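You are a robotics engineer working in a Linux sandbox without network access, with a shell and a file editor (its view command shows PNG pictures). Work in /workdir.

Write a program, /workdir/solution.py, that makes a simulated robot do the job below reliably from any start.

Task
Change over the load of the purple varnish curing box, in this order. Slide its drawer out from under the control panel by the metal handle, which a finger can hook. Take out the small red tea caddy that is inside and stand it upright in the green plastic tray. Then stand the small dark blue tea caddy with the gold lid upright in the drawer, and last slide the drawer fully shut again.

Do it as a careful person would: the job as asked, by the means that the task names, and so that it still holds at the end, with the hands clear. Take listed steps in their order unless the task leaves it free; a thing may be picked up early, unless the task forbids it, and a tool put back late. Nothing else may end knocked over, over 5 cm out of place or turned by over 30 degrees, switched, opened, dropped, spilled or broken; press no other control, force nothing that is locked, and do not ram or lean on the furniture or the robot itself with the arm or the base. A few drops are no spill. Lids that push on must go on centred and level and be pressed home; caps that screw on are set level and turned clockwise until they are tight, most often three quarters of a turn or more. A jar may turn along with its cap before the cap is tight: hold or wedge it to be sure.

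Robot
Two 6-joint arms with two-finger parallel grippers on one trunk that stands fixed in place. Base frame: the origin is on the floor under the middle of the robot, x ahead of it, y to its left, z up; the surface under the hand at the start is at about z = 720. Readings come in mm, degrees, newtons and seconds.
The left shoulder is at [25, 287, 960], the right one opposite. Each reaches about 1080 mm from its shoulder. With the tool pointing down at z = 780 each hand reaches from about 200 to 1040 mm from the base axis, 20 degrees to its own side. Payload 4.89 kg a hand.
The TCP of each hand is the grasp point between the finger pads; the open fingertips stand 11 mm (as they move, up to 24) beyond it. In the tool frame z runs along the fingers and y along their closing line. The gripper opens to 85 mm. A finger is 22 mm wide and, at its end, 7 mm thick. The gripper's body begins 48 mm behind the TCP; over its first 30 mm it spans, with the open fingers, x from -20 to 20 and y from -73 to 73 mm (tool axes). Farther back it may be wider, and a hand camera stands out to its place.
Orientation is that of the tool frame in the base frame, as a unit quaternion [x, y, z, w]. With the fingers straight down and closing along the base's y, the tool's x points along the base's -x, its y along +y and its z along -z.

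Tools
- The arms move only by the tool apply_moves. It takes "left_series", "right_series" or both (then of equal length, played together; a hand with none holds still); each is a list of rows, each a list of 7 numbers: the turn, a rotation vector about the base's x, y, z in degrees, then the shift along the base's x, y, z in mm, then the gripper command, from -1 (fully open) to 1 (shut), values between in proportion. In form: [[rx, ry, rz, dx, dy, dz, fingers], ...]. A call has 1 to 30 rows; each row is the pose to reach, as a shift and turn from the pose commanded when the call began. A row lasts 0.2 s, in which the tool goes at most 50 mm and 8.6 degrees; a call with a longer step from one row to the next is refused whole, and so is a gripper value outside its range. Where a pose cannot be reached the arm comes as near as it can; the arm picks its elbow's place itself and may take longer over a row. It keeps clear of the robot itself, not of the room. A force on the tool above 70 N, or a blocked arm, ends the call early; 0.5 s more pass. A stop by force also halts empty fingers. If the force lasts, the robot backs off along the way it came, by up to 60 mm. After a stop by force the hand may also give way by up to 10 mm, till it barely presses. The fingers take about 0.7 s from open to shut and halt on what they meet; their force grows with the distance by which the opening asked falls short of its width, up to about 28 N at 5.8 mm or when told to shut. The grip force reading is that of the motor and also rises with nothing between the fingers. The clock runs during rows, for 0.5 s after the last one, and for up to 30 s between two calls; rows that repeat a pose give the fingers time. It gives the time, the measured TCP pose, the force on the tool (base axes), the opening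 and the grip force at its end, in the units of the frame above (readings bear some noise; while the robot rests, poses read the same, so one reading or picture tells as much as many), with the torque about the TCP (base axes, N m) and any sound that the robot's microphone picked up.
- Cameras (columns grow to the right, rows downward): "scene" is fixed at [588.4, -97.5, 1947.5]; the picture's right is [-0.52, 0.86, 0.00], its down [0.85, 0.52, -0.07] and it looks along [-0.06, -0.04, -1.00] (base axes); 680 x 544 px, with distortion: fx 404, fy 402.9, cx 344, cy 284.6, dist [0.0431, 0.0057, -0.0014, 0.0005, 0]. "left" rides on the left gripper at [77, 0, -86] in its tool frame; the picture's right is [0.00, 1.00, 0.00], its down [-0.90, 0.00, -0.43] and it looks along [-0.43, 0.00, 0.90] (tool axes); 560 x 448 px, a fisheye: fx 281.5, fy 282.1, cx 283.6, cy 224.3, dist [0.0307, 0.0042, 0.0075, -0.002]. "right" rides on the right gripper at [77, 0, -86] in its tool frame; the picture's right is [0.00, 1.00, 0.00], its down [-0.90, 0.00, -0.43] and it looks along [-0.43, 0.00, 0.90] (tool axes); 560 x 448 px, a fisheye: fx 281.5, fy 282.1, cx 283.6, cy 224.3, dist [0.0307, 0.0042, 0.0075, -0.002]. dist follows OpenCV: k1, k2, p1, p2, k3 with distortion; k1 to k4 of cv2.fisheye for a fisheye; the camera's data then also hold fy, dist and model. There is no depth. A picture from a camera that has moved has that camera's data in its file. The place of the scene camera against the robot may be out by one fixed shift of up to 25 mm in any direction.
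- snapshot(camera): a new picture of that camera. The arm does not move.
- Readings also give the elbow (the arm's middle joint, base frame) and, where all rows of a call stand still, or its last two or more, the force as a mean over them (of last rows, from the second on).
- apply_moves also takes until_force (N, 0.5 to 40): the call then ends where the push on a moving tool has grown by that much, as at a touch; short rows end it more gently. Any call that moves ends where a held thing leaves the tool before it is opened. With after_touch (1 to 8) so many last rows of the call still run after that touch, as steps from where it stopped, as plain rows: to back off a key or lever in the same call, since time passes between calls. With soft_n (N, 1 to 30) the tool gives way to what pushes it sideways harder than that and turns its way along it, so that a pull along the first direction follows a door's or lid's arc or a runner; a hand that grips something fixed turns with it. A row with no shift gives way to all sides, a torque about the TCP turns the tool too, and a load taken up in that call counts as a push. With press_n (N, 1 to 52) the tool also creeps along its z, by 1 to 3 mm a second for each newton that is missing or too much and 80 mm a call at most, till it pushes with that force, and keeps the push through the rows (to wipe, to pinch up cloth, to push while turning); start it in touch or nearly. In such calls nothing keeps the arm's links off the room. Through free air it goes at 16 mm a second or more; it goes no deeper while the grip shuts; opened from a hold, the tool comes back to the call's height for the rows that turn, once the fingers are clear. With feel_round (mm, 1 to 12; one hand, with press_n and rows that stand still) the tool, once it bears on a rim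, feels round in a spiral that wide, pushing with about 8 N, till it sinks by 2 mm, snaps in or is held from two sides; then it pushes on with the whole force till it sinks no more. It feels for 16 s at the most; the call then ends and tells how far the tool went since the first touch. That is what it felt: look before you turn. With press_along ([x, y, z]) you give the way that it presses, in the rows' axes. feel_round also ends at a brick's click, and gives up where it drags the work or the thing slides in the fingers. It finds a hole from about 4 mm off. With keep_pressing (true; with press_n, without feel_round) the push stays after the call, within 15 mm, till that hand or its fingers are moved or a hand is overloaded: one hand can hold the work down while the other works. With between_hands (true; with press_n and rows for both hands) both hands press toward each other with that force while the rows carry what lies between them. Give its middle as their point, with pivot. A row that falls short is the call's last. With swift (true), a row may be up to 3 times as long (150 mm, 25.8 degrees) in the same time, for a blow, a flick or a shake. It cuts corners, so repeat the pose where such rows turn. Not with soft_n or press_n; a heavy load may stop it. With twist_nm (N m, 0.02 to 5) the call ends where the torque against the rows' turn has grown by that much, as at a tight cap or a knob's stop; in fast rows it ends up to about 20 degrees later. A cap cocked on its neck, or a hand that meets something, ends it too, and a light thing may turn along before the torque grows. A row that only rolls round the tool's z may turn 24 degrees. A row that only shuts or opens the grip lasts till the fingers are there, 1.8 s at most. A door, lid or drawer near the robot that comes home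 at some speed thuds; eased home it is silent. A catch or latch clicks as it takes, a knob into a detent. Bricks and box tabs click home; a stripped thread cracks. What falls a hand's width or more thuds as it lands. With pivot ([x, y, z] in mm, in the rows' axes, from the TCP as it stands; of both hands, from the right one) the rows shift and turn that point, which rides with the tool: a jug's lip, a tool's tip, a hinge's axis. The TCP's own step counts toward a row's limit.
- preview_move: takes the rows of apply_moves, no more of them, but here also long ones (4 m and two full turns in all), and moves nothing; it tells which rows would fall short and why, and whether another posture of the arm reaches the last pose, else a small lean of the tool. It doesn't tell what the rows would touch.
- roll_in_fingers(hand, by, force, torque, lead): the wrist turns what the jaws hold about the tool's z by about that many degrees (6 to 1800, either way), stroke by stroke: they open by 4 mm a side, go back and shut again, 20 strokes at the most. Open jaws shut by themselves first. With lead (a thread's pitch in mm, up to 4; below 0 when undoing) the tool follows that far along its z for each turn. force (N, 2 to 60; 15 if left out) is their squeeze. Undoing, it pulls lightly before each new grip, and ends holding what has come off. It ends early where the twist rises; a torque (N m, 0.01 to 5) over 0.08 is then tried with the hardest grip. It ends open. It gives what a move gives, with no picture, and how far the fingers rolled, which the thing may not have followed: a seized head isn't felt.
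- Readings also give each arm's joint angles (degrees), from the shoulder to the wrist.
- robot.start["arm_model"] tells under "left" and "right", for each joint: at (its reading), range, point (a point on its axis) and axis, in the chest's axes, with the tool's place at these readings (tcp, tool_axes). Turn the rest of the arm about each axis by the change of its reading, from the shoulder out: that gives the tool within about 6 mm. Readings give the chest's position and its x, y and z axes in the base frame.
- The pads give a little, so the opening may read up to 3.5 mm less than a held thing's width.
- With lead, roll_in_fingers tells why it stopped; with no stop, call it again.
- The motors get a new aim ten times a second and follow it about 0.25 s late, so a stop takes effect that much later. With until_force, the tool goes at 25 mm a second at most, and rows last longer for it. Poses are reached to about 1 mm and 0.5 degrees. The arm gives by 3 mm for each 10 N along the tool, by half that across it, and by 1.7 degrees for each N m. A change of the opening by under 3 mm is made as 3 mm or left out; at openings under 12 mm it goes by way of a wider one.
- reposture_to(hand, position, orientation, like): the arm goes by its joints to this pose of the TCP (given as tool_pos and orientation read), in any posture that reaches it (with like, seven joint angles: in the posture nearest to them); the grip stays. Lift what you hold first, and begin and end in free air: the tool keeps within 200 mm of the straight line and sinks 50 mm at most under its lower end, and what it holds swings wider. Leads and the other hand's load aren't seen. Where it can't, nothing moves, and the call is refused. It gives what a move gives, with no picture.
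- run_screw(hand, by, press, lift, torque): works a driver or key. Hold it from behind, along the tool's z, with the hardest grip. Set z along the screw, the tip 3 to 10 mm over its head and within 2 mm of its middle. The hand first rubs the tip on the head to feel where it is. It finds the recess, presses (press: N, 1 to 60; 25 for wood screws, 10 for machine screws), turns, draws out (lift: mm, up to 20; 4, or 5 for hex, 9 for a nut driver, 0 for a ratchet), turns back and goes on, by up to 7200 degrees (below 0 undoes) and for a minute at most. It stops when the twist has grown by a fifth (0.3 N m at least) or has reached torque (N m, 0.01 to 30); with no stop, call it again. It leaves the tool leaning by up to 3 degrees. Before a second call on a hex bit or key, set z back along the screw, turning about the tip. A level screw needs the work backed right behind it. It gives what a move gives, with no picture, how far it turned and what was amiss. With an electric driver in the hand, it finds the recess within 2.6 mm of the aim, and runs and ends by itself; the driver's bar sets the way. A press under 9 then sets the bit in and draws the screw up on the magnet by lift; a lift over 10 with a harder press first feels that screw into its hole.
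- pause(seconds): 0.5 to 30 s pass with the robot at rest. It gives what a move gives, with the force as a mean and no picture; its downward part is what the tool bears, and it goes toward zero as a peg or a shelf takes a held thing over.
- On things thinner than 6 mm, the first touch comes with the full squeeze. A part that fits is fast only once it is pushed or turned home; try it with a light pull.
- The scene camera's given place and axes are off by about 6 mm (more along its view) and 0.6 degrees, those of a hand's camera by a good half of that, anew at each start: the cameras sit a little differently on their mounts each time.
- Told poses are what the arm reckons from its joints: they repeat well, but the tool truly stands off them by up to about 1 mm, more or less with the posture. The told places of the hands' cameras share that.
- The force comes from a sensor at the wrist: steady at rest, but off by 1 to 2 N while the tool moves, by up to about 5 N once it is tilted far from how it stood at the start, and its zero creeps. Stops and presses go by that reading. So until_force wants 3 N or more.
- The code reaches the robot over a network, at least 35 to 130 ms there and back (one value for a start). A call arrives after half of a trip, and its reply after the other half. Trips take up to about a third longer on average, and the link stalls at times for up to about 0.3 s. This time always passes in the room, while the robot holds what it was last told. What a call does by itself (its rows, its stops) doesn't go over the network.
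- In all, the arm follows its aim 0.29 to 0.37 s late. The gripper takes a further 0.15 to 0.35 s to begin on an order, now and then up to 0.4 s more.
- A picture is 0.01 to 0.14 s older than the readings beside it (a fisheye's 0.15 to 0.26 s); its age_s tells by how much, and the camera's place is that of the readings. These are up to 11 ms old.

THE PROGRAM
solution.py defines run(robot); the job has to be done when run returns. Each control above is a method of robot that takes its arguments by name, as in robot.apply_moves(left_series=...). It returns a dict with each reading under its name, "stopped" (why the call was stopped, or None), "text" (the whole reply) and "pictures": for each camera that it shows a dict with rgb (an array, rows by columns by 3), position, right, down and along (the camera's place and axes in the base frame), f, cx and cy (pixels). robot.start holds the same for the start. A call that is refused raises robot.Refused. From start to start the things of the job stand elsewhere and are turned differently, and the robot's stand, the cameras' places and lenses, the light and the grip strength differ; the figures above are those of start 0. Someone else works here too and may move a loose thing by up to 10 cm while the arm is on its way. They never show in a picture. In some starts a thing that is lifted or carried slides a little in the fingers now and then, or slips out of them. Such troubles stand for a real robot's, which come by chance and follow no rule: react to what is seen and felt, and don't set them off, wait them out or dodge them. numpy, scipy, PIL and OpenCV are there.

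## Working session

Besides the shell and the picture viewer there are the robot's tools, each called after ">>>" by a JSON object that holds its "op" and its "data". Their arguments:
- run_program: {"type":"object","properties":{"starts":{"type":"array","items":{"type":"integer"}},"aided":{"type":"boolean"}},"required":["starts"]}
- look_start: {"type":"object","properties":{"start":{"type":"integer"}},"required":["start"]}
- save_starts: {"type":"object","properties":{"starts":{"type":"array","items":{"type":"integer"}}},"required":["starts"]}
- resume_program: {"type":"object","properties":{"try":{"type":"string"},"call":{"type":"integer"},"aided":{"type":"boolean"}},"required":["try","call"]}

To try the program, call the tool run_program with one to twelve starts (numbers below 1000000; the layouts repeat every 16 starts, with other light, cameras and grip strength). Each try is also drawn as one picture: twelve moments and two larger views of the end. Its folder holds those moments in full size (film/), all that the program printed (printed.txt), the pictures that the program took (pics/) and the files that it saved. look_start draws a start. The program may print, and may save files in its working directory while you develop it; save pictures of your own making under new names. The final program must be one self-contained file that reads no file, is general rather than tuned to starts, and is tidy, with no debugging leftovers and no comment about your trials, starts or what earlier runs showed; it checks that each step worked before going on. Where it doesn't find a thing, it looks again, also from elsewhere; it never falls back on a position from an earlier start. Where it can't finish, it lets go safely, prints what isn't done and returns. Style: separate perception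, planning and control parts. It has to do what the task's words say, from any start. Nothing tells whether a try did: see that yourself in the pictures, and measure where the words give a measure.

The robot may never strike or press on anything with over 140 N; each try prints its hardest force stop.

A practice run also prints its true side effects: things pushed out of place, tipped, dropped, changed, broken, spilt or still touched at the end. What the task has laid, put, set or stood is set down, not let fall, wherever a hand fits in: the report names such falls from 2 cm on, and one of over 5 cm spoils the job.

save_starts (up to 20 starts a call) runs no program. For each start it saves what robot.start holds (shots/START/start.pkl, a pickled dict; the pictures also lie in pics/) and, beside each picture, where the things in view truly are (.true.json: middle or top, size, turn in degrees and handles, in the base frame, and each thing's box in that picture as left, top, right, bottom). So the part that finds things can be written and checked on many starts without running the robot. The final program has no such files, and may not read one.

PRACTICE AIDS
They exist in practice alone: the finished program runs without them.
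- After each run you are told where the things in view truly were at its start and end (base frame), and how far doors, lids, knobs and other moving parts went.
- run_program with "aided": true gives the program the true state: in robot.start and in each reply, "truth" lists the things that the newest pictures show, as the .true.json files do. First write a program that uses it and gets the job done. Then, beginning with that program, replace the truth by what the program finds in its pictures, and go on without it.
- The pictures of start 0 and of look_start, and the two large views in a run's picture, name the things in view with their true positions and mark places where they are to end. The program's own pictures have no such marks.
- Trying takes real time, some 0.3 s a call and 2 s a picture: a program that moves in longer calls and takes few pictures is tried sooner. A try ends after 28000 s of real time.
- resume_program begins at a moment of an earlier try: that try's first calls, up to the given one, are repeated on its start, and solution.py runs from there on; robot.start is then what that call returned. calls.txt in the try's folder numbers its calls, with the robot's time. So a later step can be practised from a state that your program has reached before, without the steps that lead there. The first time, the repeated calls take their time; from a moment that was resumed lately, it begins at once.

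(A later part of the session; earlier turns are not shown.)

```bash
cd /workdir && sed -n 38,125p runs/006_start2/printed.txt | cut -c1-330; cat runs/006_start2/calls.txt | head -5
```

```text
  #29 snap left [([821.0, -17.0, 770.0], 0), ([763.0, -404.0, 738.0], 0)] [([390.0, 17.0, 724.0], 96.0)] [([[739.0, 50.0, 788.0]], 200.0)]
    find_caddies [(array([819.7, -12.2, 770. ]), array([0., 0., 1.]), 0.93, 1)]
    find_caddies [(array([819.7, -12.2, 770. ]), array([0., 0., 1.]), 0.93, 1)]
    PLAN Move(side='left', pick=array([ 819.7,  -12.2,  783. , -180.3,    0. ,    0. ]), opening=np.float64(66.0), goal='tray', height=18.0, place=array([ 392.3,   12. ,  755. , -180.3,    0. ,    0. ]), release=np.float64(80.0)) room [10.2]
  #30 t61.6 l n13 [   9.6   -3.9  -45.1 -115.1  -61.8  -26.8   -1. ] uf -> [ 775.6   50.   926.6 -135.1    0.1    9.9] F [0.0, -0.1, -0.1] gap 85.2  []
  #31 t64.9 l n13 [  4.   -9.3 -45.1  44.1 -62.2 -26.6  -1. ] uf -> [819.  -12.8 899.  179.8  -0.2   0.1] F [-0.3, -0.2, 0.0] gap 85.2  []
  #32 snap left [([821.0, -17.0, 770.0], 0), ([763.0, -404.0, 738.0], 0)] [([390.0, 17.0, 724.0], 96.0)] [([[739.0, 50.0, 788.0]], 200.0)]
    find_caddies [(array([822.7, -16.9, 770. ]), array([0., 0., 1.]), 0.95, 1)]
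    PLAN Move(side='left', pick=array([ 822.7,  -16.9,  783. , -180.3,    0. ,    0. ]), opening=np.float64(66.0), goal='tray', height=18.0, place=array([ 392.3,   12. ,  755. , -180.3,    0. ,    0. ]), release=np.float64(80.0)) room [5.6]
  #33 t67.6 l n3 [-0.2 -0.1 -0.1  3.7 -4.1  1.  -0.6] uf -> [822.9 -17.  900.7 179.8  -0.2   0. ] F [-0.3, 0.0, 0.0] gap 66.0  []
  #34 t73.1 l n24 [   0.     0.     0.    -0.2    0.1 -117.7   -0.6] uf6.0 -> [822.9 -17.  782.9 179.8  -0.2   0. ] F [-0.2, -0.3, 0.5] gap 66.0  []
  #35 t75.0 l n3 [0. 0. 0. 0. 0. 0. 1.] uf -> [822.9 -16.9 783.1 179.5   0.2  -0.1] F [0.0, -0.1, 0.6] gap 46.4  []
  #36 t77.6 l n9 [  0.    0.    0.    0.    0.  116.9   1. ] uf -> [823.  -16.8 900.  179.5   0.3  -0. ] F [0.1, -0.4, -0.4] gap 46.4  []
  #37 t83.3 l n25 [   0.3   -0.     0.1 -430.7   28.8    0.     1. ] uf -> [391.5  12.2 900.2 179.5  -0.2   0. ] F [0.1, -0.3, -0.2] gap 46.4  []
  #38 snap left [([390.0, 12.0, 887.0], 0), ([763.0, -404.0, 738.0], 0)] [([390.0, 17.0, 724.0], 96.0)] [([[739.0, 50.0, 788.0]], 200.0)]
    find_tray (Frame(origin=array([397.3,  14.5, 720. ]), yaw=np.float64(96.02305184445812)), np.float64(0.8448161760364105))
  #39 t89.6 l n26 [   0.     0.     0.     0.8   -0.2 -125.2    1. ] uf5.0 -> [393.1  12.  774.8 179.5  -0.2   0. ] F [-0.3, -0.2, -0.1] gap 46.4  []
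  #40 t92.5 l n14 [  0.    0.    0.   -0.8  -0.  -27.8   1. ] uf5.0 -> [392.1  11.7 755.  179.5  -0.2   0. ] F [0.0, -0.9, 0.7] gap 46.4 stopped in row 12 (left hand): the force on the tool changed by as much as was asked; the commanded pose now lies on the row's line, as far along as t []
  #41 t94.5 l n3 [ 0.   0.   0.   0.   0.   0.  -0.9] uf -> [392.   11.7 755.  179.5  -0.2   0. ] F [-0.2, -0.6, 0.5] gap 80.0  []
  #42 t96.8 l n8 [  0.    0.    0.    0.    0.  145.   -0.9] uf -> [391.6  11.7 900.1 179.5  -0.2   0. ] F [-0.4, -0.3, 0.0] gap 80.0  []
  #43 snap left [([390.0, 12.0, 742.0], 0), ([763.0, -404.0, 738.0], 0)] [([390.0, 17.0, 724.0], 96.0)] [([[739.0, 50.0, 788.0]], 200.0)]
    find_caddies [(array([393.2,  12.4, 742. ]), array([0., 0., 1.]), 0.95, 0)]
Done: standing the red caddy in the tray.
  #44 t102.2 l n20 [ -0.1  -0.1  90.2  -5.8 274.1  74.9  -0.9] uf -> [386.2 286.1 974.7 -90.2   0.    0.2] F [-0.4, -0.7, 0.2] gap 80.0  []
  #45 t107.0 l n20 [  0.1   0.1  90.2  -6.2 273.9  75.3  -0.9] uf -> [ 379.9  560.1 1050.2   -0.1   -0.3    0. ] F [-0.5, -0.7, -0.2] gap 80.0  []
  #46 snap scene [([390.0, 12.0, 742.0], 0), ([763.0, -404.0, 738.0], 0)] [([390.0, 17.0, 724.0], 96.0)] [([[739.0, 50.0, 788.0]], 200.0)]
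    find_caddies [(array([392.7,   4.3, 742. ]), array([0., 0., 1.]), 0.88, 0), (array([ 759.5, -420.2,  738. ]), array([0., 0., 1.]), 0.87, 0)]
  #47 t111.7 r n15 [  -0.   -20.     0.1  324.6  139.3 -110.6   -1. ] uf -> [ 704.4 -420.   939.1   -0.     0.    20. ] F [-0.4, -1.1, -0.1] gap 85.2  []
  #48 snap right [([390.0, 12.0, 742.0], 0), ([763.0, -404.0, 738.0], 0)] [([390.0, 17.0, 724.0], 96.0)] [([[739.0, 50.0, 788.0]], 200.0)]
    find_caddies [(array([ 761.5, -406.6,  738. ]), array([0., 0., 1.]), 0.88, 1)]
    PLAN Move(side='right', pick=array([ 760.4, -406.6,  751. ,   -0.3,    0. ,    4.5]), opening=np.float64(80.0), goal='drawer', height=18.0, place=array([836.7,  56.8, 783. ,  -0.3,   0. ,   4.5]), release=np.float64(80.0)) room [54.]
  #49 t115.1 r n6 [  0.   15.5  -0.3  56.   13.4 -39.1  -1. ] uf -> [ 760.4 -406.9  900.1   -0.1   -0.1    4.4] F [-0.4, -0.4, 0.1] gap 85.2  []
  #50 snap right [([390.0, 12.0, 742.0], 0), ([763.0, -404.0, 738.0], 0)] [([390.0, 17.0, 724.0], 96.0)] [([[739.0, 50.0, 788.0]], 200.0)]
    find_caddies [(array([ 761.3, -406.4,  738. ]), array([0., 0., 1.]), 0.91, 0)]
    PLAN Move(side='right', pick=array([ 760.3, -406.4,  751. ,   -0.3,    0. ,    4.5]), opening=np.float64(80.0), goal='drawer', height=18.0, place=array([836.7,  56.8, 783. ,  -0.3,   0. ,   4.5]), release=np.float64(80.0)) room [54.]
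  #51 t118.0 r n3 [ 0.1 -0.1 -0.2 -0.1  0.5 -0.1 -0.9] uf -> [ 760.2 -406.3  899.9   -0.6   -0.1    4.4] F [-0.5, -0.5, 0.0] gap 80.4  []
  #52 t124.8 r n30 [   0.     0.     0.     0.1   -0.1 -148.9   -0.9] uf6.0 -> [ 760.7 -406.4  751.5   -0.6   -0.1    4.4] F [-0.6, -0.5, 0.2] gap 80.0  []
  #53 t127.1 r n3 [0. 0. 0. 0. 0. 0. 1.] uf -> [ 760.7 -406.4  751.4   -0.6   -0.1    4.4] F [-0.8, -0.4, 0.2] gap 0.0  []
  #54 t129.4 r n3 [ 0.   0.   0.   0.   0.   0.  -0.9] uf -> [ 760.7 -406.4  751.4   -0.6   -0.1    4.4] F [-0.6, -0.4, 0.2] gap 80.0  []
  #55 t131.8 r n8 [  0.    0.    0.    0.    0.  148.6  -0.9] uf -> [ 760.5 -406.3  900.2   -0.6   -0.1    4.4] F [-0.5, -0.5, -0.2] gap 80.0  []
Setback: the fingers missed the blue caddy.
  #56 t133.7 r n6 [  0.  -15.6   0.6 -55.    0.   45.1  -1. ] uf -> [ 705.3 -406.3  944.9   -0.1    0.    20.1] F [-0.4, -1.2, -0.2] gap 85.2  []
  #57 snap right [([390.0, 12.0, 742.0], 0), ([813.0, -347.0, 738.0], 0)] [([390.0, 17.0, 724.0], 96.0)] [([[739.0, 50.0, 788.0]], 200.0)]
    find_caddies [(array([ 811.3, -349.4,  738. ]), array([0., 0., 1.]), 0.86, 1)]
    find_caddies [(array([ 811.3, -349.4,  738. ]), array([0., 0., 1.]), 0.86, 1)]
    PLAN Move(side='right', pick=array([ 810.4, -349.9,  751. ,   29.7,    0. ,    4.5]), opening=np.float64(80.0), goal='drawer', height=18.0, place=array([836.7,  56.8, 783. ,  -0.3,   0. ,   4.5]), release=np.float64(80.0)) room [54.]
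  #58 t139.0 r n11 [ -4.1  15.3  29.6 105.1  56.4 -44.9  -1. ] uf -> [ 810.3 -350.2  899.9   29.7    0.2    4.8] F [-0.4, -0.9, -0.1] gap 85.2  []
  #59 snap right [([390.0, 12.0, 742.0], 0), ([813.0, -347.0, 738.0], 0)] [([390.0, 17.0, 724.0], 96.0)] [([[739.0, 50.0, 788.0]], 200.0)]
    find_caddies [(array([ 813.4, -348.8,  738. ]), array([0., 0., 1.]), 0.91, 0)]
    PLAN Move(side='right', pick=array([ 812.5, -349.3,  751. ,   29.7,    0. ,    4.5]), opening=np.float64(80.0), goal='drawer', height=18.0, place=array([836.7,  56.8, 783. ,  -0.3,   0. ,   4.5]), release=np.float64(80.0)) room [54.]
  #60 t142.5 r n3 [-0.3  0.2 -0.   2.2  0.9  0.1 -0.9] uf -> [ 813.2 -349.   900.1   29.6    0.3    4.3] F [-0.4, -0.7, 0.0] gap 80.4  []
  #61 t149.3 r n30 [   0.     0.     0.    -0.7   -0.3 -149.1   -0.9] uf6.0 -> [ 812.1 -349.5  750.8   29.6    0.3    4.3] F [-0.3, -0.5, 0.2] gap 80.4  []
  #62 t151.4 r n3 [0. 0. 0. 0. 0. 0. 1.] uf -> [ 812.1 -349.7  751.    29.6    0.2    4.5] F [-0.1, -0.6, 0.3] gap 47.2  []
  #63 t154.1 r n10 [  0.   0.   0.   0.   0. 149.   1.] uf -> [ 812.1 -349.3  900.3   29.6    0.2    4.5] F [-0.8, -0.6, -0.1] gap 47.2  []
  #64 t159.7 r n24 [ -0.2  -0.1 -29.9  24.6 406.1  -0.3   1. ] uf -> [836.6  56.9 899.9  -0.   -0.3   4.4] F [-0.4, -0.8, 0.0] gap 47.2  []
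  #65 t164.4 r n20 [  0.    0.    0.    0.1  -0.1 -96.9   1. ] uf5.0 -> [836.5  56.7 802.6  -0.   -0.3   4.4] F [-0.4, -0.6, -0.2] gap 47.2  []
  #66 t167.6 r n14 [  0.    0.    0.    0.2   0.1 -27.6   1. ] uf5.0 -> [837.4  57.2 783.3  -0.   -0.3   4.4] F [-0.2, -0.4, 1.2] gap 47.2 stopped in row 13 (right hand): the force on the tool changed by as much as was asked; the commanded pose now lies on the row's line, as far along as  []
  #67 t169.6 r n3 [ 0.   0.   0.   0.   0.   0.  -0.9] uf -> [836.3  57.  783.   -0.   -0.3   4.2] F [-0.3, -0.4, 0.3] gap 80.0  []
  #68 t171.7 r n7 [  0.    0.    0.    0.    0.  117.   -0.9] uf -> [837.   56.8 900.4  -0.   -0.3   4.4] F [-0.5, -0.5, 0.2] gap 80.0  []
  #69 snap right [([390.0, 12.0, 742.0], 0), ([838.0, 58.0, 770.0], 0)] [([390.0, 17.0, 724.0], 96.0)] [([[739.0, 50.0, 788.0]], 200.0)]
    find_caddies [(array([836.9,  56.3, 770. ]), array([0., 0., 1.]), 0.94, 0)]
Done: standing the blue caddy in the drawer.
  #70 t176.3 r n16 [   0.2    2.2   -0.  -228.5 -308.4   74.8   -0.9] uf -> [ 608.2 -251.8  974.9   -0.    -0.1    2.2] F [-0.1, -0.1, 0.1] gap 80.0  []
  #71 t180.2 r n16 [   0.1    2.2    0.  -228.2 -308.2   75.1   -0.9] uf -> [ 380.2 -559.8 1049.5   -0.3    0.1    0.2] F [-0.2, 0.0, 0.2] gap 80.0  []
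  #72 t184.2 l n16 [  21.5   -9.   -44.5  113.9 -251.   -91.1   -1. ] uf -> [493.5 308.8 959.  -45.3  22.3   0.1] F [-1.0, 0.2, 0.5] gap 85.2  []
  #73 t188.1 l n16 [   8.9  -21.6  -44.4  114.2 -250.6  -91.    -1. ] uf -> [607.8  58.  868.7 -90.2  45.2   0. ] F [0.5, 2.2, 0.3] gap 85.2  []
  #74 snap left [([390.0, 12.0, 742.0], 0), ([838.0, 58.0, 770.0], 0)] [([390.0, 17.0, 724.0], 96.0)] [([[739.0, 50.0, 788.0]], 200.0)]
    find_bar Frame(origin=array([738.6,  54.5, 720. ]), yaw=np.float64(-0.3390102092629833))
  #75 t190.2 l n6 [  0.    0.2  -0.2  84.8  -0.3 -34.7   0.3] uf -> [692.7  58.1 834.  -90.3  45.   -0.2] F [0.0, 2.2, 0.6] gap 29.6  []
  #76 t193.3 l n12 [  0.    0.    0.   42.3  -0.7 -42.5   0.3] uf8.0 -> [735.2  57.4 790.9 -90.2  45.    0. ] F [0.2, 1.9, 0.1] gap 29.6  []
  #77 t195.2 l n3 [0. 0. 0. 0. 0. 0. 1.] uf -> [735.5  57.4 791.2 -89.7  45.1   0.3] F [1.3, 2.7, 2.7] gap 11.6  []
  #78 t196.5 l n3 [ 0.   0.   0.  15.  -0.   0.4  1. ] uf -> [746.7  57.6 791.4 -89.6  44.9   0.3] F [-10.2, 5.0, 1.7] gap 11.6  []
  #79 t198.4 l n6 [ 0.   0.   0.  35.   0.3  0.2  1. ] uf -> [781.4  57.5 791.2 -89.6  44.8   0.2] F [-10.5, 4.4, 1.6] gap 11.6  []
  #80 t200.4 l n6 [ 0.   0.   0.  35.   0.2  0.2  1. ] uf -> [816.3  57.4 791.3 -89.5  44.6   0.3] F [-10.5, 4.3, 1.9] gap 11.6  []
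  #81 t202.3 l n6 [ 0.   0.   0.  35.   0.1  0.2  1. ] uf -> [851.2  57.5 791.3 -89.8  44.7   0.1] F [-10.2, 3.6, -0.3] gap 11.6  []
  #82 t204.2 l n6 [ 0.   0.   0.  35.   0.  -0.2  1. ] uf -> [886.5  57.4 791.1 -89.8  44.7   0.1] F [-10.0, 3.0, 0.8] gap 11.6  []
  #83 t206.2 l n6 [ 0.   0.   0.  35.  -0.1  0.   1. ] uf -> [921.3  57.4 791.4 -89.6  44.7   0.2] F [-10.4, 3.8, 1.7] gap 11.6  []
  #84 t207.7 l n4 [0.  0.  0.  7.8 0.2 0.2 1. ] uf -> [929.   57.2 791.4 -89.6  44.7   0.2] F [-10.3, 3.5, 0.2] gap 11.6  []
  #85 t208.8 l n2 [ 0.   0.   0.   2.5  0.2 -0.1  1. ] uf -> [931.7  57.2 791.4 -89.8  44.7   0.1] F [-10.2, 1.5, 0.7] gap 11.6  []
  #86 t209.9 l n2 [ 0.   0.   0.   2.5 -0.1  0.   1. ] uf -> [934.3  57.2 791.4 -89.8  44.7   0.1] F [-10.0, 2.0, 1.2] gap 11.6  []
  #87 t211.0 l n2 [ 0.   0.   0.   2.5 -0.1  0.1  1. ] uf -> [935.8  57.5 791.5 -89.6  44.6   0.2] F [-14.1, 4.4, 0.8] gap 11.6  []
  #88 t212.2 l n2 [0.  0.  0.  2.5 0.3 0.  1. ] uf -> [935.8  57.5 791.5 -89.6  44.6   0.2] F [-22.4, 5.6, 1.2] gap 11.6  []
  #89 t213.3 l n2 [0.  0.  0.  2.5 0.5 0.1 1. ] uf -> [935.8  57.5 791.5 -89.7  44.3   0.2] F [-31.7, 6.2, 1.3] gap 11.6  []
  #90 t214.6 l n3 [ 0.   0.   0.  -4.3  0.5  0.1  1. ] uf -> [935.8  57.5 791.5 -89.7  44.4   0.3] F [-16.8, 0.0, 0.4] gap 11.6  []
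  #91 t216.8 l n3 [0.  0.  0.  0.  0.  0.  0.3] uf -> [935.7  57.5 791.5 -89.6  44.4   0.3] F [0.2, 2.1, 0.3] gap 30.0  []
  #92 t218.5 l n5 [  0.    0.    0.  -42.    0.1  42.9   0.3] uf -> [899.   59.2 834.9 -90.2  44.9   0.1] F [0.8, 2.1, -0.4] gap 30.0  []
  #93 t220.4 l n6 [  0.1  -0.1  -0.1 -90.1  -2.2  33.1   0.3] uf -> [808.9  57.  868.  -90.2  44.9   0.1] F [0.8, 2.3, 0.1] gap 30.0  []
  #94 t222.5 l n3 [ 0.1 -0.1 -0.1 -0.  -0.   0.  -1. ] uf -> [809.   56.9 868.2 -90.2  44.9   0.1] F [0.8, 2.6, 0.0] gap 85.2  []
1 4.7 s apply_moves
2 8.4 s apply_moves
3 8.5 s snapshot
4 13.3 s apply_moves
5 17.2 s apply_moves
```

View /workdir/runs/006_start2/film.png

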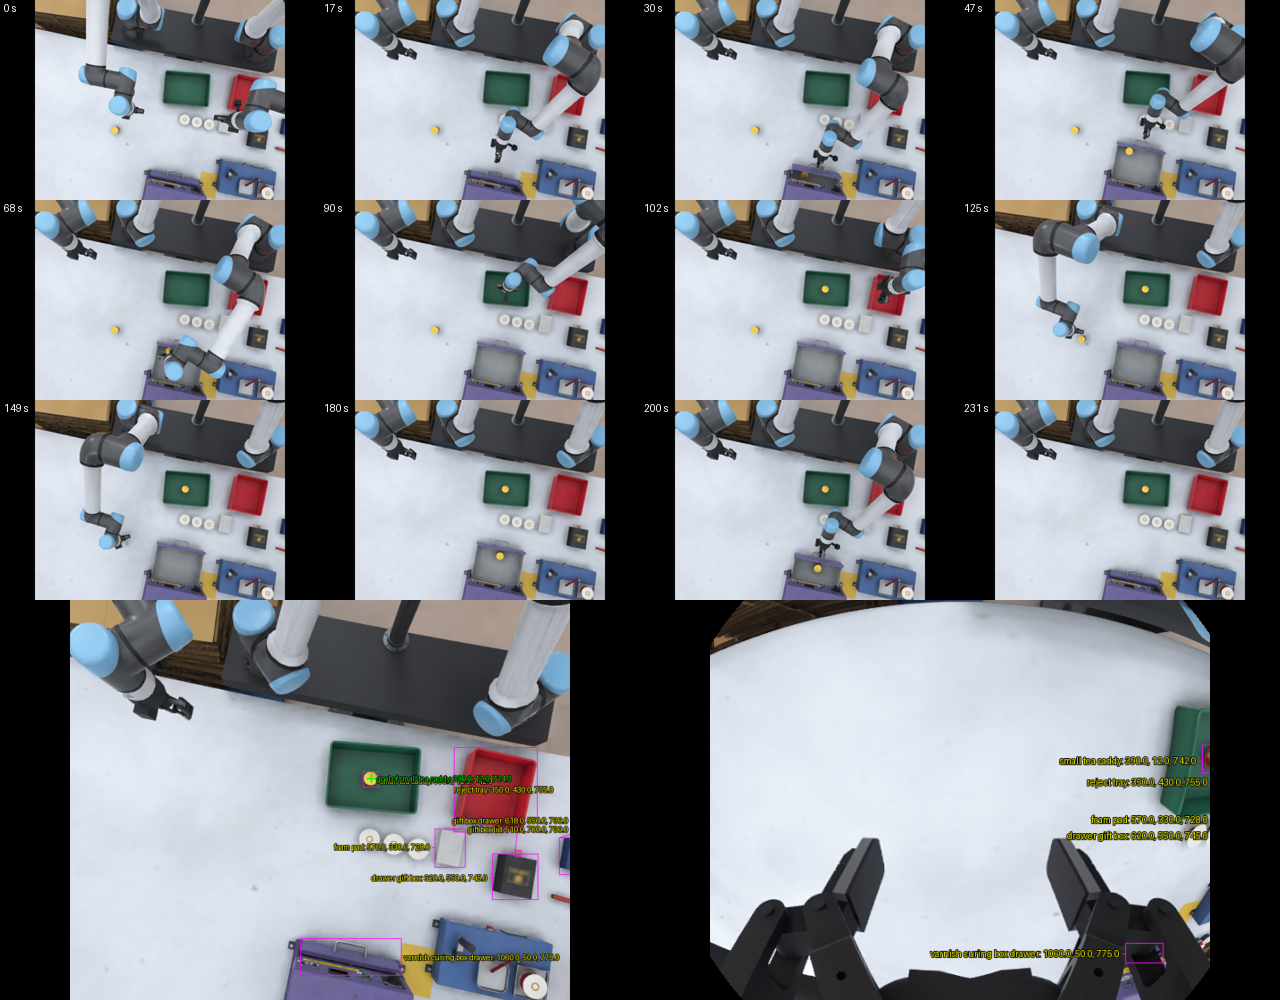

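```bash
cd /workdir && cat src/1_models.py src/2_perception.py
```

```text
"""Change over the load of the varnish curing box.

The parts, in order: models of the things and of the hand, perception (outlines of
the models fitted to colour masks), planning (a search for clear, reachable poses),
control (moves that stop on touch) and the job, which checks each step.

Units are mm, degrees and newtons, in the base frame unless said otherwise. A pose
is (x, y, z, yaw, lean, pitch): at zero angles the fingers point down and close
along y; pitch tips them forward about their closing line, lean tips that line, and
yaw turns the whole about the vertical.
"""
import itertools
from copy import copy
from dataclasses import dataclass, field, replace
from functools import lru_cache

import cv2
import numpy as np
from scipy.ndimage import map_coordinates
from scipy.optimize import minimize
from scipy.spatial.transform import Rotation

# ======================================================================================
# Models
# ======================================================================================

TABLE_Z = 720.0
UP = np.array([0.0, 0.0, 1.0])

CADDY_RADIUS, CADDY_HEIGHT, LID_HEIGHT = 24.0, 36.0, 9.0

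# The tray's frame: on the table under its middle, x along its long side.
TRAY_HALF, TRAY_HEIGHT, TRAY_FLOOR, TRAY_WALL = np.array([150.0, 110.0]), 70.0, 4.0, 8.0

# The box's frame: on the table under the middle of the shut drawer's handle bar, x
# into the box. Blocks are given by their lowest and their highest corner.
BAR_HEIGHT, BAR_RADIUS, BAR_HALF_LENGTH = 68.0, 5.7, 51.0
DRAWER_TRAVEL, DRAWER_FLOOR = 200.0, 32.0
BOX_BODY = ((51, -162, 0), (351, 162, 225))
BOX_PLINTH = ((45, -170, 0), (357, 170, 12))
BOX_CONTROLS = (((37, -150, 0), (51, 150, 212)), ((30, 92, 0), (51, 148, 203)))
DRAWER_FRONT = ((36, -158, 17), (49, 158, 113))
DRAWER_INSIDE = ((54, -144, DRAWER_FLOOR), (292, 144, 99))
DRAWER_WALL = 6.0
HANDLE = ((-6, -54, 0), (36, 54, BAR_HEIGHT + 6))

# The robot's trunk, measured from the table's level: plate, mast and the arms' feet.
TRUNK = (((-160, -560, 0), (170, 560, 90)), ((-160, -50, 0), (-50, 50, 1200)),
         ((-40, 320, 0), (160, 520, 320)), ((-40, -520, 0), (160, -320, 320)))
LINK_RADIUS = 46.0

# The hand, in its tool frame.
FULL_GAP = 85.0
TOOL_DOWN = np.diag([-1.0, 1.0, -1.0])
CAMERA_PLACE = np.array([77.0, 0.0, -86.0])


class Setback(Exception):
    """A step went wrong and may be tried again."""


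class Unfinished(Exception):
    """The job cannot go on."""


def unit(vectors):
    return vectors / np.linalg.norm(vectors, axis=-1, keepdims=True)


def wrap(degrees):
    return (degrees + 180.0) % 360.0 - 180.0


def heading(degrees):
    return np.array([np.cos(np.radians(degrees)), np.sin(np.radians(degrees)), 0.0])


def bearing(vector):
    return float(np.degrees(np.arctan2(vector[1], vector[0])))


def apart(first, second):
    """The distance between two places, seen from above."""
    return float(np.hypot(first[0] - second[0], first[1] - second[1]))


def across(direction):
    """Two unit vectors at right angles to a direction and to each other."""
    first = unit(np.cross(direction, np.eye(3)[np.argmin(np.abs(direction))]))
    return first, np.cross(direction, first)


def orientation(poses):
    """The tool's axes, as columns, for one pose or an array of them."""
    angles = np.asarray(poses, float)[..., 3:] * (1, 1, -1)
    turns = Rotation.from_euler("ZXY", angles.reshape(-1, 3), degrees=True).as_matrix()
    return (turns @ TOOL_DOWN).reshape(angles.shape[:-1] + (3, 3))


def pose_of(position, quaternion):
    turn = Rotation.from_matrix(Rotation.from_quat(quaternion).as_matrix() @ TOOL_DOWN)
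    return np.r_[position, turn.as_euler("ZXY", degrees=True) * (1, 1, -1)]


def shifted(pose, shift):
    return pose + np.r_[shift, 0, 0, 0]


def backed(pose, distance):
    """A pose drawn back along its own fingers."""
    return shifted(pose, -distance * orientation(pose)[:, 2])


def corners(block):
    return np.array(list(itertools.product(*zip(*block))), float)


def cylinder(centre, axis, radius, levels, count=24):
    """Points on circles round an axis, at the given levels along it."""
    first, second = across(axis)
    angles = np.linspace(0, 2 * np.pi, count, endpoint=False)[:, None]
    ring = centre + radius * (np.cos(angles) * first + np.sin(angles) * second)
    return np.vstack([ring + level * axis for level in levels])


def walls(inside, thickness):
    """The four blocks that stand round an open compartment."""
    (x0, y0, _), (x1, y1, top) = inside
    t = thickness
    return [((x0 - t, y0 - t, 0), (x0, y1 + t, top)), ((x1, y0 - t, 0), (x1 + t, y1 + t, top)),
            ((x0, y0 - t, 0), (x1, y0, top)), ((x0, y1, 0), (x1, y1 + t, top))]


def fingertip_reach(gap):
    """How far the fingertips stand beyond the TCP."""
    return np.interp(gap, (0, 48, 62, 85), (24, 21.5, 18.5, 11))


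def finger_parts(gap):
    """The fingers and their links at an opening, as tapered blocks of eight corners."""
    pad, tip = gap / 2, fingertip_reach(gap)
    knuckle_y = np.interp(gap, (0, 48, 85), (60, 66, 70))
    knuckle_z = np.interp(gap, (0, 48, 85), (-62, -76, -88))
    sections = [(11, pad, pad + 7, tip), (11, pad, pad + 14, tip - 9),
                (11, pad, pad + 14, tip - 36), (15, pad, pad + 31, tip - 45),
                (20, 0, knuckle_y, knuckle_z + 5), (20, 0, knuckle_y, knuckle_z),
                (20, 0, 38, -102)]
    return [np.array([(x, side * y, z) for half, inner, outer, z in pair
                      for x in (-half, half) for y in (inner, outer)], float)
            for side in (-1, 1) for pair in zip(sections, sections[1:])]


@lru_cache
def hand_points(gap):
    """Points on the hand's surface: fingers, body, camera, its stalk and the plug."""
    blocks = finger_parts(gap) + [
        corners(((65, -16, -116), (101, 16, -80))), corners(((38, -6, -126), (70, 6, -100))),
        corners(((-56, -19, -122), (-30, 19, -81)))]
    points = [cylinder(np.zeros(3), UP, 39, np.arange(-200, -99, 20), 16)]
    for block in blocks:
        grid = block.reshape(2, 2, 2, 3)
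        for axis in range(3):
            ends = np.moveaxis(grid, axis, 0)
            count = 2 + int(np.linalg.norm(ends[1] - ends[0], axis=-1).max() // 14)
            grid = np.moveaxis(np.linspace(ends[0], ends[1], count), 0, axis)
        outer = np.ones(grid.shape[:3], bool)
        outer[1:-1, 1:-1, 1:-1] = False
        points.append(grid[outer])
    return np.unique(np.vstack(points).round(1), axis=0)


@dataclass(frozen=True)
class Frame:
    """A place and a turn about the vertical."""
    origin: np.ndarray
    yaw: float

    @property
    def axes(self):
        return np.array([heading(self.yaw), heading(self.yaw + 90), UP])

    def to_base(self, points):
        return self.origin + np.asarray(points, float) @ self.axes

    def to_local(self, points):
        return (points - self.origin) @ self.axes.T

    def pulled(self, distance):
        return Frame(self.to_base((-distance, 0, 0)), self.yaw)


@dataclass(frozen=True)
class Bin:
    """The open part of a compartment: a block in a frame, its foot being the floor."""
    frame: Frame
    block: tuple

    @property
    def floor(self):
        return self.frame.origin[2] + self.block[0][2]

    @property
    def middle(self):
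        return np.r_[self.frame.to_base(np.mean(self.block, axis=0))[:2], self.floor]

    def covers(self, point, margin=0.0):
        local = self.frame.to_local(point)[:2]
        low, high = np.array(self.block)[:, :2]
        return bool(np.all(local > low + margin) and np.all(local < high - margin))

    def spots(self, margin, count):
        """A grid of points on the floor that keep a margin from the walls."""
        low, high = np.array(self.block, float)
        xs, ys = np.linspace(low[:2] + margin, high[:2] - margin, count).T
        return self.frame.to_base([(x, y, low[2]) for x in xs for y in ys])


def moved(before, after):
    """Whether a tray, which looks the same after half a turn, stands clearly elsewhere."""
    return apart(before.origin, after.origin) > 25 or abs(wrap(2 * (before.yaw - after.yaw))) > 20


TABLE = Frame(np.array([0.0, 0.0, TABLE_Z]), 0.0)
WORK_AREA = Bin(TABLE, ((170, -900, 0), (1250, 900, 0)))


@dataclass(frozen=True)
class Caddy:
    """A caddy as seen: its middle, the way from there to its lid, how well the outline
    fits (1 at best) and whether enough of its body showed to tell its colour."""
    centre: np.ndarray
    axis: np.ndarray
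    fit: float = 0.0
    colour_seen: bool = False

    @property
    def upright(self):
        return self.axis[2] > 0.7

    @property
    def lying(self):
        return abs(self.axis[2]) < 0.7

    @property
    def half_height(self):
        """From its middle down to its lowest point."""
        cosine = min(1.0, abs(self.axis[2]))
        return CADDY_HEIGHT / 2 * cosine + CADDY_RADIUS * np.sqrt(1 - cosine ** 2)

    def points(self, start=0.0, end=CADDY_HEIGHT):
        levels = np.array([start, end]) - CADDY_HEIGHT / 2
        return cylinder(self.centre, self.axis, CADDY_RADIUS, levels)


@dataclass
class Bench:
    """What is known of the things on the table."""
    box: Frame = None
    extension: float = 0.0
    tray: Frame = None
    caddies: dict = field(default_factory=dict)
    bare_spots: list = field(default_factory=list)

    @property
    def drawer(self):
        return self.box.pulled(self.extension)

    def bins(self):
        found = {}
        if self.tray is not None:
            half = TRAY_HALF - TRAY_WALL
            found["tray"] = Bin(self.tray, ((*-half, TRAY_FLOOR), (*half, TRAY_HEIGHT)))
        if self.box is not None and self.extension > 2 * CADDY_RADIUS:
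            low, high = DRAWER_INSIDE
            found["drawer"] = Bin(self.drawer, (low, (BOX_BODY[0][0] + self.extension, *high[1:])))
        return found

    def floor_under(self, point):
        return max([TABLE_Z] + [b.floor for b in self.bins().values() if b.covers(point)])

    def obstacles(self, without=None):
        """(frame, block) pairs for all that stands up from the floors, but for the
        "handle", the caddy of one colour or all "caddies"."""
        found = [(TABLE, block) for block in TRUNK]
        if self.box is not None:
            found += [(self.box, block) for block in (BOX_BODY, BOX_PLINTH, *BOX_CONTROLS)]
            found += [(self.drawer, block) for block in
                      (DRAWER_FRONT, *walls(DRAWER_INSIDE, DRAWER_WALL))]
            if without != "handle":
                found.append((self.drawer, HANDLE))
        if self.tray is not None:
            found += [(self.tray, block) for block in walls(self.bins()["tray"].block, TRAY_WALL)]
        for colour, caddy in self.caddies.items():
            if without not in (colour, "caddies"):
                reach = np.array([CADDY_RADIUS + 4, CADDY_RADIUS + 4, caddy.half_height])
                found.append((Frame(caddy.centre, 0.0), (-reach, reach)))
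        return found


# ======================================================================================
# Perception
# ======================================================================================

# Hue from, hue to, least saturation; after the table has been made white.
COLOURS = {"purple": (238, 285, 0.15), "green": (120, 180, 0.22), "gold": (26, 62, 0.42),
           "red": (335, 15, 0.42), "blue": (210, 240, 0.25), "print": (15, 75, 0.2)}
GOOD_FIT = 0.7


def disc(radius):
    return cv2.getStructuringElement(cv2.MORPH_ELLIPSE, (2 * int(radius) + 1,) * 2)


def morph(mask, operation, radius):
    return cv2.morphologyEx(mask.astype(np.uint8), operation, disc(radius)) > 0


def patches(mask, least_area):
    """The connected patches of a mask as (mask, middle pixel), the largest first."""
    _, labels, stats, middles = cv2.connectedComponentsWithStats(mask.astype(np.uint8))
    areas = stats[:, cv2.CC_STAT_AREA]
    return [(labels == i, middles[i]) for i in np.argsort(-areas) if i and areas[i] >= least_area]


def colour_masks(rgb):
    image = cv2.GaussianBlur(rgb.astype(np.float32), (0, 0), 0.8)
    high, low = image.max(axis=2), image.min(axis=2)
    pale = (high - low < 0.25 * high) & (high >= np.percentile(high, 55))
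    white = np.median(image[pale], axis=0) if pale.any() else np.ones(3, np.float32)
    hue, saturation, value = cv2.split(cv2.cvtColor(image * (white.mean() / white),
                                                    cv2.COLOR_RGB2HSV))
    coloured = saturation * value > 7
    masks = {name: coloured & (saturation > least) & ((hue - first) % 360 < (last - first) % 360)
             for name, (first, last, least) in COLOURS.items()}
    uneven = cv2.morphologyEx(value, cv2.MORPH_GRADIENT, disc(2)) > 0.15 * value
    masks["bare"] = (saturation < 0.12) & (value > 0.6 * white.mean()) & ~uneven
    return masks


class View:
    """A picture with its camera's geometry, its colour masks and its blind parts."""

    def __init__(self, picture, pose=None, gap=None, offset=(0, 0, 0)):
        self.position = np.array(picture["position"], float)
        self.axes = np.array([picture["right"], picture["down"], picture["along"]], float)
        self.focal = np.array([picture["f"], picture.get("fy", picture["f"])], float)
        self.middle = np.array([picture["cx"], picture["cy"]], float)
        self.lens = np.r_[picture.get("dist", []), np.zeros(5)][:5]
        self.fisheye = picture.get("model") == "fisheye"
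        self.masks = colour_masks(picture["rgb"])
        self.blind = morph(picture["rgb"].max(axis=2) < 3, cv2.MORPH_OPEN, 3)
        if pose is not None:
            self.position += orientation(pose) @ offset
            self.blind |= self._hand_mask(pose, gap)

    def _hand_mask(self, pose, gap):
        mask = np.zeros(self.blind.shape, bool)
        for part in finger_parts(gap):
            mask |= self.drawn(pose[:3] + part @ orientation(pose).T)
        return morph(mask, cv2.MORPH_DILATE, 6)

    def project(self, points):
        x, y, z = ((points - self.position) @ self.axes.T).T
        if self.fisheye:
            radius = np.hypot(x, y) + 1e-9
            angle = np.arctan2(radius, z)
            scale = angle * np.polyval(np.r_[self.lens[3::-1], 1], np.minimum(angle, 1.5) ** 2)
            flat = np.c_[x, y] * (scale / radius)[:, None]
        else:
            k1, k2, p1, p2, k3 = self.lens
            x, y = x / z, y / z
            r2 = np.minimum(x * x + y * y, 1.5)
            scale = 1 + r2 * (k1 + r2 * (k2 + r2 * k3))
            flat = np.c_[x * scale + 2 * p1 * x * y + p2 * (r2 + 2 * x * x),
                         y * scale + 2 * p2 * x * y + p1 * (r2 + 2 * y * y)]
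        return flat * self.focal + self.middle

    def rays(self, pixels):
        flat = ((np.asarray(pixels, float) - self.middle) / self.focal).reshape(-1, 1, 2)
        if self.fisheye:
            flat = cv2.fisheye.undistortPoints(flat, np.eye(3), self.lens[:4])
        else:
            flat = cv2.undistortPoints(flat, np.eye(3), self.lens)
        return unit(np.c_[flat[:, 0], np.ones(len(flat))] @ self.axes)

    def on_level(self, pixels, z):
        """Where the pixels' rays meet a level; far away for rays that do not."""
        rays = self.rays(pixels)
        return self.position + rays * ((z - self.position[2]) / np.minimum(rays[:, 2:], -0.02))

    def scale_at(self, point):
        """Pixels per mm."""
        return self.focal.mean() / np.linalg.norm(point - self.position)

    def outline(self, points):
        """The outline in the picture of the convex solid round some points."""
        rays = unit(points - self.position)
        middle = unit(rays.mean(axis=0))
        flat = rays @ np.array(across(middle)).T / np.maximum(rays @ middle, 1e-3)[:, None]
        ring = rays[cv2.convexHull(flat.astype(np.float32), returnPoints=False)[:, 0]]
        onward = np.roll(ring, -1, axis=0)
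        longest = np.linalg.norm(onward - ring, axis=1).max() * self.focal.mean()
        dense = np.linspace(ring, onward, int(np.clip(longest / 2, 2, 80)), endpoint=False, axis=1)
        return self.project(self.position + dense.reshape(-1, 3))

    def drawn(self, points):
        canvas = np.zeros(self.blind.shape, np.uint8)
        cv2.fillPoly(canvas, [self.outline(points).clip(-1e4, 1e4).round().astype(np.int32)], 1)
        return canvas > 0

    def share_shown(self, points):
        """How much of a solid's outline lies in the picture and off its blind parts."""
        area = cv2.contourArea(self.outline(points).astype(np.float32))
        return min(1.0, (self.drawn(points) & ~self.blind).sum() / max(1.0, area))


class Evidence:
    """Weights for and against a thing in each pixel, to be summed inside its outline."""

    def __init__(self, view, weights):
        self.view = view
        self.sums = np.pad(np.where(view.blind, 0.0, weights), 1).cumsum(axis=1)

    def within(self, points):
        """The sum inside the outline, taken as an integral along it."""
        ring = self.view.outline(points)
        onward = np.roll(ring, -1, axis=0)
        sense = np.sign(np.sum(ring[:, 0] * onward[:, 1] - ring[:, 1] * onward[:, 0]))
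        limit = np.array(self.sums.shape[::-1]) - 1.001
        at = np.clip((ring + onward) / 2 + (0.5, 1.0), 0, limit)
        (col, row), (right, down) = at.astype(int).T, (at % 1).T
        upper = self.sums[row, col] * (1 - right) + self.sums[row, col + 1] * right
        lower = self.sums[row + 1, col] * (1 - right) + self.sums[row + 1, col + 1] * right
        return sense * np.dot(upper * (1 - down) + lower * down, onward[:, 1] - ring[:, 1])


def climb(score, starts, steps):
    """The best (parameters, score) that local searches from some starts reach."""
    def search(start, scale, tolerance):
        simplex = np.vstack([start, start + scale * np.diag(steps)])
        options = dict(initial_simplex=simplex, xatol=tolerance, fatol=np.inf, maxfev=300)
        return minimize(lambda p: -score(p), start, method="Nelder-Mead", options=options)

    rough = min((search(np.array(s, float), 1.0, 1.0) for s in starts), key=lambda r: r.fun)
    fine = search(rough.x, 0.3, 0.05)
    return fine.x, -fine.fun


def camera_offset(picture, pose, gap):
    """How far a hand camera sits from its given place, in the tool frame. It is found
    from the edges of the two dark finger pads, whose place is known."""
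    view, axes = View(picture), orientation(pose)
    shade = cv2.GaussianBlur(np.log(picture["rgb"].max(axis=2) + 10.0), (0, 0), 1.0)
    y, z = gap / 2 + 1.2, fingertip_reach(gap)
    edges = [((-9, y, z), (9, y, z), -1), ((-11, y, z - 2), (-11, y, z - 32), -1),
             ((11, y + 1.3, z - 2), (11, y + 1.3, z - 34), 1)]
    pairs = np.concatenate([np.linspace(start, end, 12) + [[(0, 0.7 * k * lighter, 0)] for k in (1, -1)]
                            for start, end, lighter in edges], axis=1)
    pairs = np.concatenate([pairs, pairs * (1, -1, 1)], axis=1)

    def contrast(offsets):
        points = pose[:3] + (pairs - np.reshape(offsets, (-1, 1, 1, 3))) @ axes.T
        pixels = view.project(points.reshape(-1, 3))
        values = map_coordinates(shade, pixels.T[::-1], order=1, mode="nearest")
        light, dark = np.moveaxis(values.reshape(points.shape[:3]), 1, 0)
        return np.tanh((light - dark) / 0.6).mean(axis=1)

    grid = np.array(list(itertools.product(range(-12, 13), range(-8, 9), range(-16, 17))), float)
    best, score = climb(lambda p: contrast(p)[0], [grid[np.argmax(contrast(grid))]], (1, 1, 1))
    return best if score > 0.4 else np.zeros(3)


def fit_frame(evidence, solid, starts):
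    """The frame on the table in which a solid's outline best covers the evidence."""
    def frame(p):
        return Frame(np.array([p[0], p[1], TABLE_Z]), p[2])

    best, score = climb(lambda p: evidence.within(frame(p).to_base(solid)), starts, (30, 30, 8))
    return frame(best), score


def find_box(view, extension=0.0):
    """The box's frame from its purple outline, or None."""
    purple = morph(view.masks["purple"], cv2.MORPH_OPEN, 1)
    found = patches(morph(purple, cv2.MORPH_CLOSE, 8), 1500)
    if not found:
        return None
    patch, pixel = found[0]
    filled = patch.astype(np.uint8)
    cv2.drawContours(filled, cv2.findContours(filled, cv2.RETR_EXTERNAL,
                                              cv2.CHAIN_APPROX_SIMPLE)[0], -1, 1, -1)
    solid = np.vstack([corners(BOX_BODY), corners(BOX_PLINTH),
                       corners(DRAWER_FRONT) - (extension, 0, 0)])
    middle = view.on_level(pixel, TABLE_Z + BOX_BODY[1][2] / 2)[0]
    yaws = bearing(middle) + np.array([-25, 0, 25])
    starts = [(*(middle - depth * heading(yaw))[:2], yaw) for yaw in yaws for depth in (80, 200)]
    box, score = fit_frame(Evidence(view, np.where(filled, 1.0, -0.7)), solid, starts)
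    facing = abs(wrap(box.yaw - bearing(box.origin))) < 45
    return box if facing and score > 0.7 * (filled & ~view.blind).sum() else None


def find_bar(view, drawer):
    """The frame of the drawer from its handle bar, a pale rod before purple, or None."""
    purple = morph(view.masks["purple"], cv2.MORPH_OPEN, 1)
    z = drawer.origin[2] + BAR_HEIGHT
    width = 2 * BAR_RADIUS * view.scale_at(np.r_[drawer.origin[:2], z])
    holes = morph(purple, cv2.MORPH_CLOSE, 2 * width) & ~purple & ~view.masks["gold"]
    rods = morph(holes & ~view.blind, cv2.MORPH_OPEN, width / 4)
    starts = []
    for _, pixel in patches(rods, 2 * width ** 2):
        middle = view.on_level(pixel, z)[0]
        if np.linalg.norm((middle - drawer.origin)[:2]) < 70:
            starts.append(middle[:2])
    if not starts:
        return None

    def bar(p):
        return cylinder(np.r_[p, z], heading(drawer.yaw + 90), BAR_RADIUS,
                        (-BAR_HALF_LENGTH, BAR_HALF_LENGTH), 12)

    evidence = Evidence(view, np.where(holes, 1.0, -1.0))
    best, score = climb(lambda p: evidence.within(bar(p)), starts, (4, 6))
    if score < GOOD_FIT * view.drawn(bar(best)).sum():
        return None
    return Frame(np.r_[best, drawer.origin[2]], drawer.yaw)


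def find_tray(view, near=None):
    """The tray's frame from its green outline, and how much of it is seen; or None."""
    green = morph(morph(view.masks["green"], cv2.MORPH_OPEN, 1), cv2.MORPH_CLOSE, 3)
    rows, cols = np.nonzero(green)
    if len(rows) < 800:
        return None
    points = view.on_level(np.c_[cols, rows], TABLE_Z + TRAY_HEIGHT / 2)
    focus, reach = (np.array([500.0, 0.0]), 600) if near is None else (near.origin[:2], 330)
    close = np.linalg.norm(points[:, :2] - focus, axis=1) < reach
    green[rows[~close], cols[~close]] = False
    if close.sum() < 800:
        return None
    middle = np.median(points[close, :2], axis=0)
    starts = [(*middle, yaw) for yaw in range(0, 180, 30)]
    if near is not None:
        starts.append((*near.origin[:2], near.yaw))
    solid = np.vstack([corners(((*-TRAY_HALF, TRAY_HEIGHT - 4), (*TRAY_HALF, TRAY_HEIGHT))),
                       corners(((*(8 - TRAY_HALF), 0), (*(TRAY_HALF - 8), 0)))])
    tray, _ = fit_frame(Evidence(view, np.where(green, 1.0, -0.3)), solid, starts)
    drawn = view.drawn(tray.to_base(solid)) & ~view.blind
    if (drawn & green).sum() < 0.85 * (green & ~view.blind).sum():
        return None
    return tray, (drawn & green).sum() / drawn.sum() * view.share_shown(tray.to_base(solid))


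def overlap(first, second, slack=1.0):
    return ((first & second).sum() + slack) / ((first | second).sum() + slack)


def fit_caddy(view, patch, colour, centre, floor):
    """The way of standing or lying that best explains a patch of lid and body."""
    lid = patch & morph(view.masks["gold"], cv2.MORPH_OPEN, 2.2 * view.scale_at(centre))
    as_lid = Evidence(view, np.where(lid, 1.0, -1.0))
    as_body = Evidence(view, np.where(lid, -1.0, np.where(patch, 1.0, -0.5)))

    def front(caddy):
        """Whether the lid faces the camera, and the part that does."""
        lid_first = np.dot(view.position - caddy.centre, caddy.axis) > 0
        seam = CADDY_HEIGHT - LID_HEIGHT
        return lid_first, caddy.points(start=seam) if lid_first else caddy.points(end=seam)

    def score(caddy):
        lid_first, part = front(caddy)
        near, far = (as_lid, as_body) if lid_first else (as_body, as_lid)
        return far.within(caddy.points()) + near.within(part) - far.within(part)

    def on_end(sense):
        return lambda p: Caddy(np.r_[p, floor + CADDY_HEIGHT / 2], sense * UP)

    def on_side(p):
        return Caddy(np.r_[p[:2], floor + CADDY_RADIUS], heading(p[2]))

    turned = max(((*centre[:2], yaw) for yaw in range(0, 360, 30)), key=lambda p: score(on_side(p)))
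    fits = []
    for model, start in ((on_end(1), centre[:2]), (on_end(-1), centre[:2]), (on_side, turned)):
        best, value = climb(lambda p: score(model(p)), [start], (5, 5, 12)[:len(start)])
        fits.append((value, model(best)))
    caddy = max(fits, key=lambda fit: fit[0])[1]
    whole = view.drawn(caddy.points())
    shown = whole & ~view.blind
    lid_first, part = front(caddy)
    lid_shown = shown & (view.drawn(part) == lid_first)
    fit = (overlap(shown, patch) + overlap(lid_shown, lid, 0.03 * whole.sum())) / 2
    return replace(caddy, fit=fit * min(1.0, 0.2 + view.share_shown(caddy.points())),
                   colour_seen=(shown & view.masks[colour]).sum() > max(0.06 * whole.sum(), 15))


def find_caddies(view, colour, bench):
    """All that looks like the caddy of this colour, the best fit first."""
    other = view.masks["blue" if colour == "red" else "red"]
    core = morph(view.masks["gold"] | view.masks[colour], cv2.MORPH_OPEN, 1)
    joined = morph(core | (view.masks["print"] & morph(core, cv2.MORPH_DILATE, 2)),
                   cv2.MORPH_CLOSE, 3)
    found = []
    for patch, pixel in patches(joined & ~view.blind, 40):
        floor = bench.floor_under(view.on_level(pixel, TABLE_Z + DRAWER_FLOOR + CADDY_RADIUS)[0])
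        centre = view.on_level(pixel, floor + CADDY_RADIUS)[0]
        size = patch.sum() / (np.pi * (CADDY_RADIUS * view.scale_at(centre)) ** 2)
        if not (0.4 < size < 2.2 and WORK_AREA.covers(centre)):
            continue
        caddy = fit_caddy(view, patch, colour, centre, floor)
        drawn = view.drawn(caddy.points())
        rival = (drawn & other).sum() > max((drawn & view.masks[colour]).sum(), 0.03 * drawn.sum())
        if caddy.fit > 0.5 and not rival:
            found.append(caddy)
    return sorted(found, key=lambda caddy: -caddy.fit)


def find_bare_spots(view):
    """Points on the table round which it is white and even."""
    bare = view.masks["bare"]
    return [spot for spot in WORK_AREA.spots(200, 13)
            if (inside := bare[view.drawn(cylinder(spot, UP, 120, [0]))]).size
            and inside.mean() > 0.99]
```

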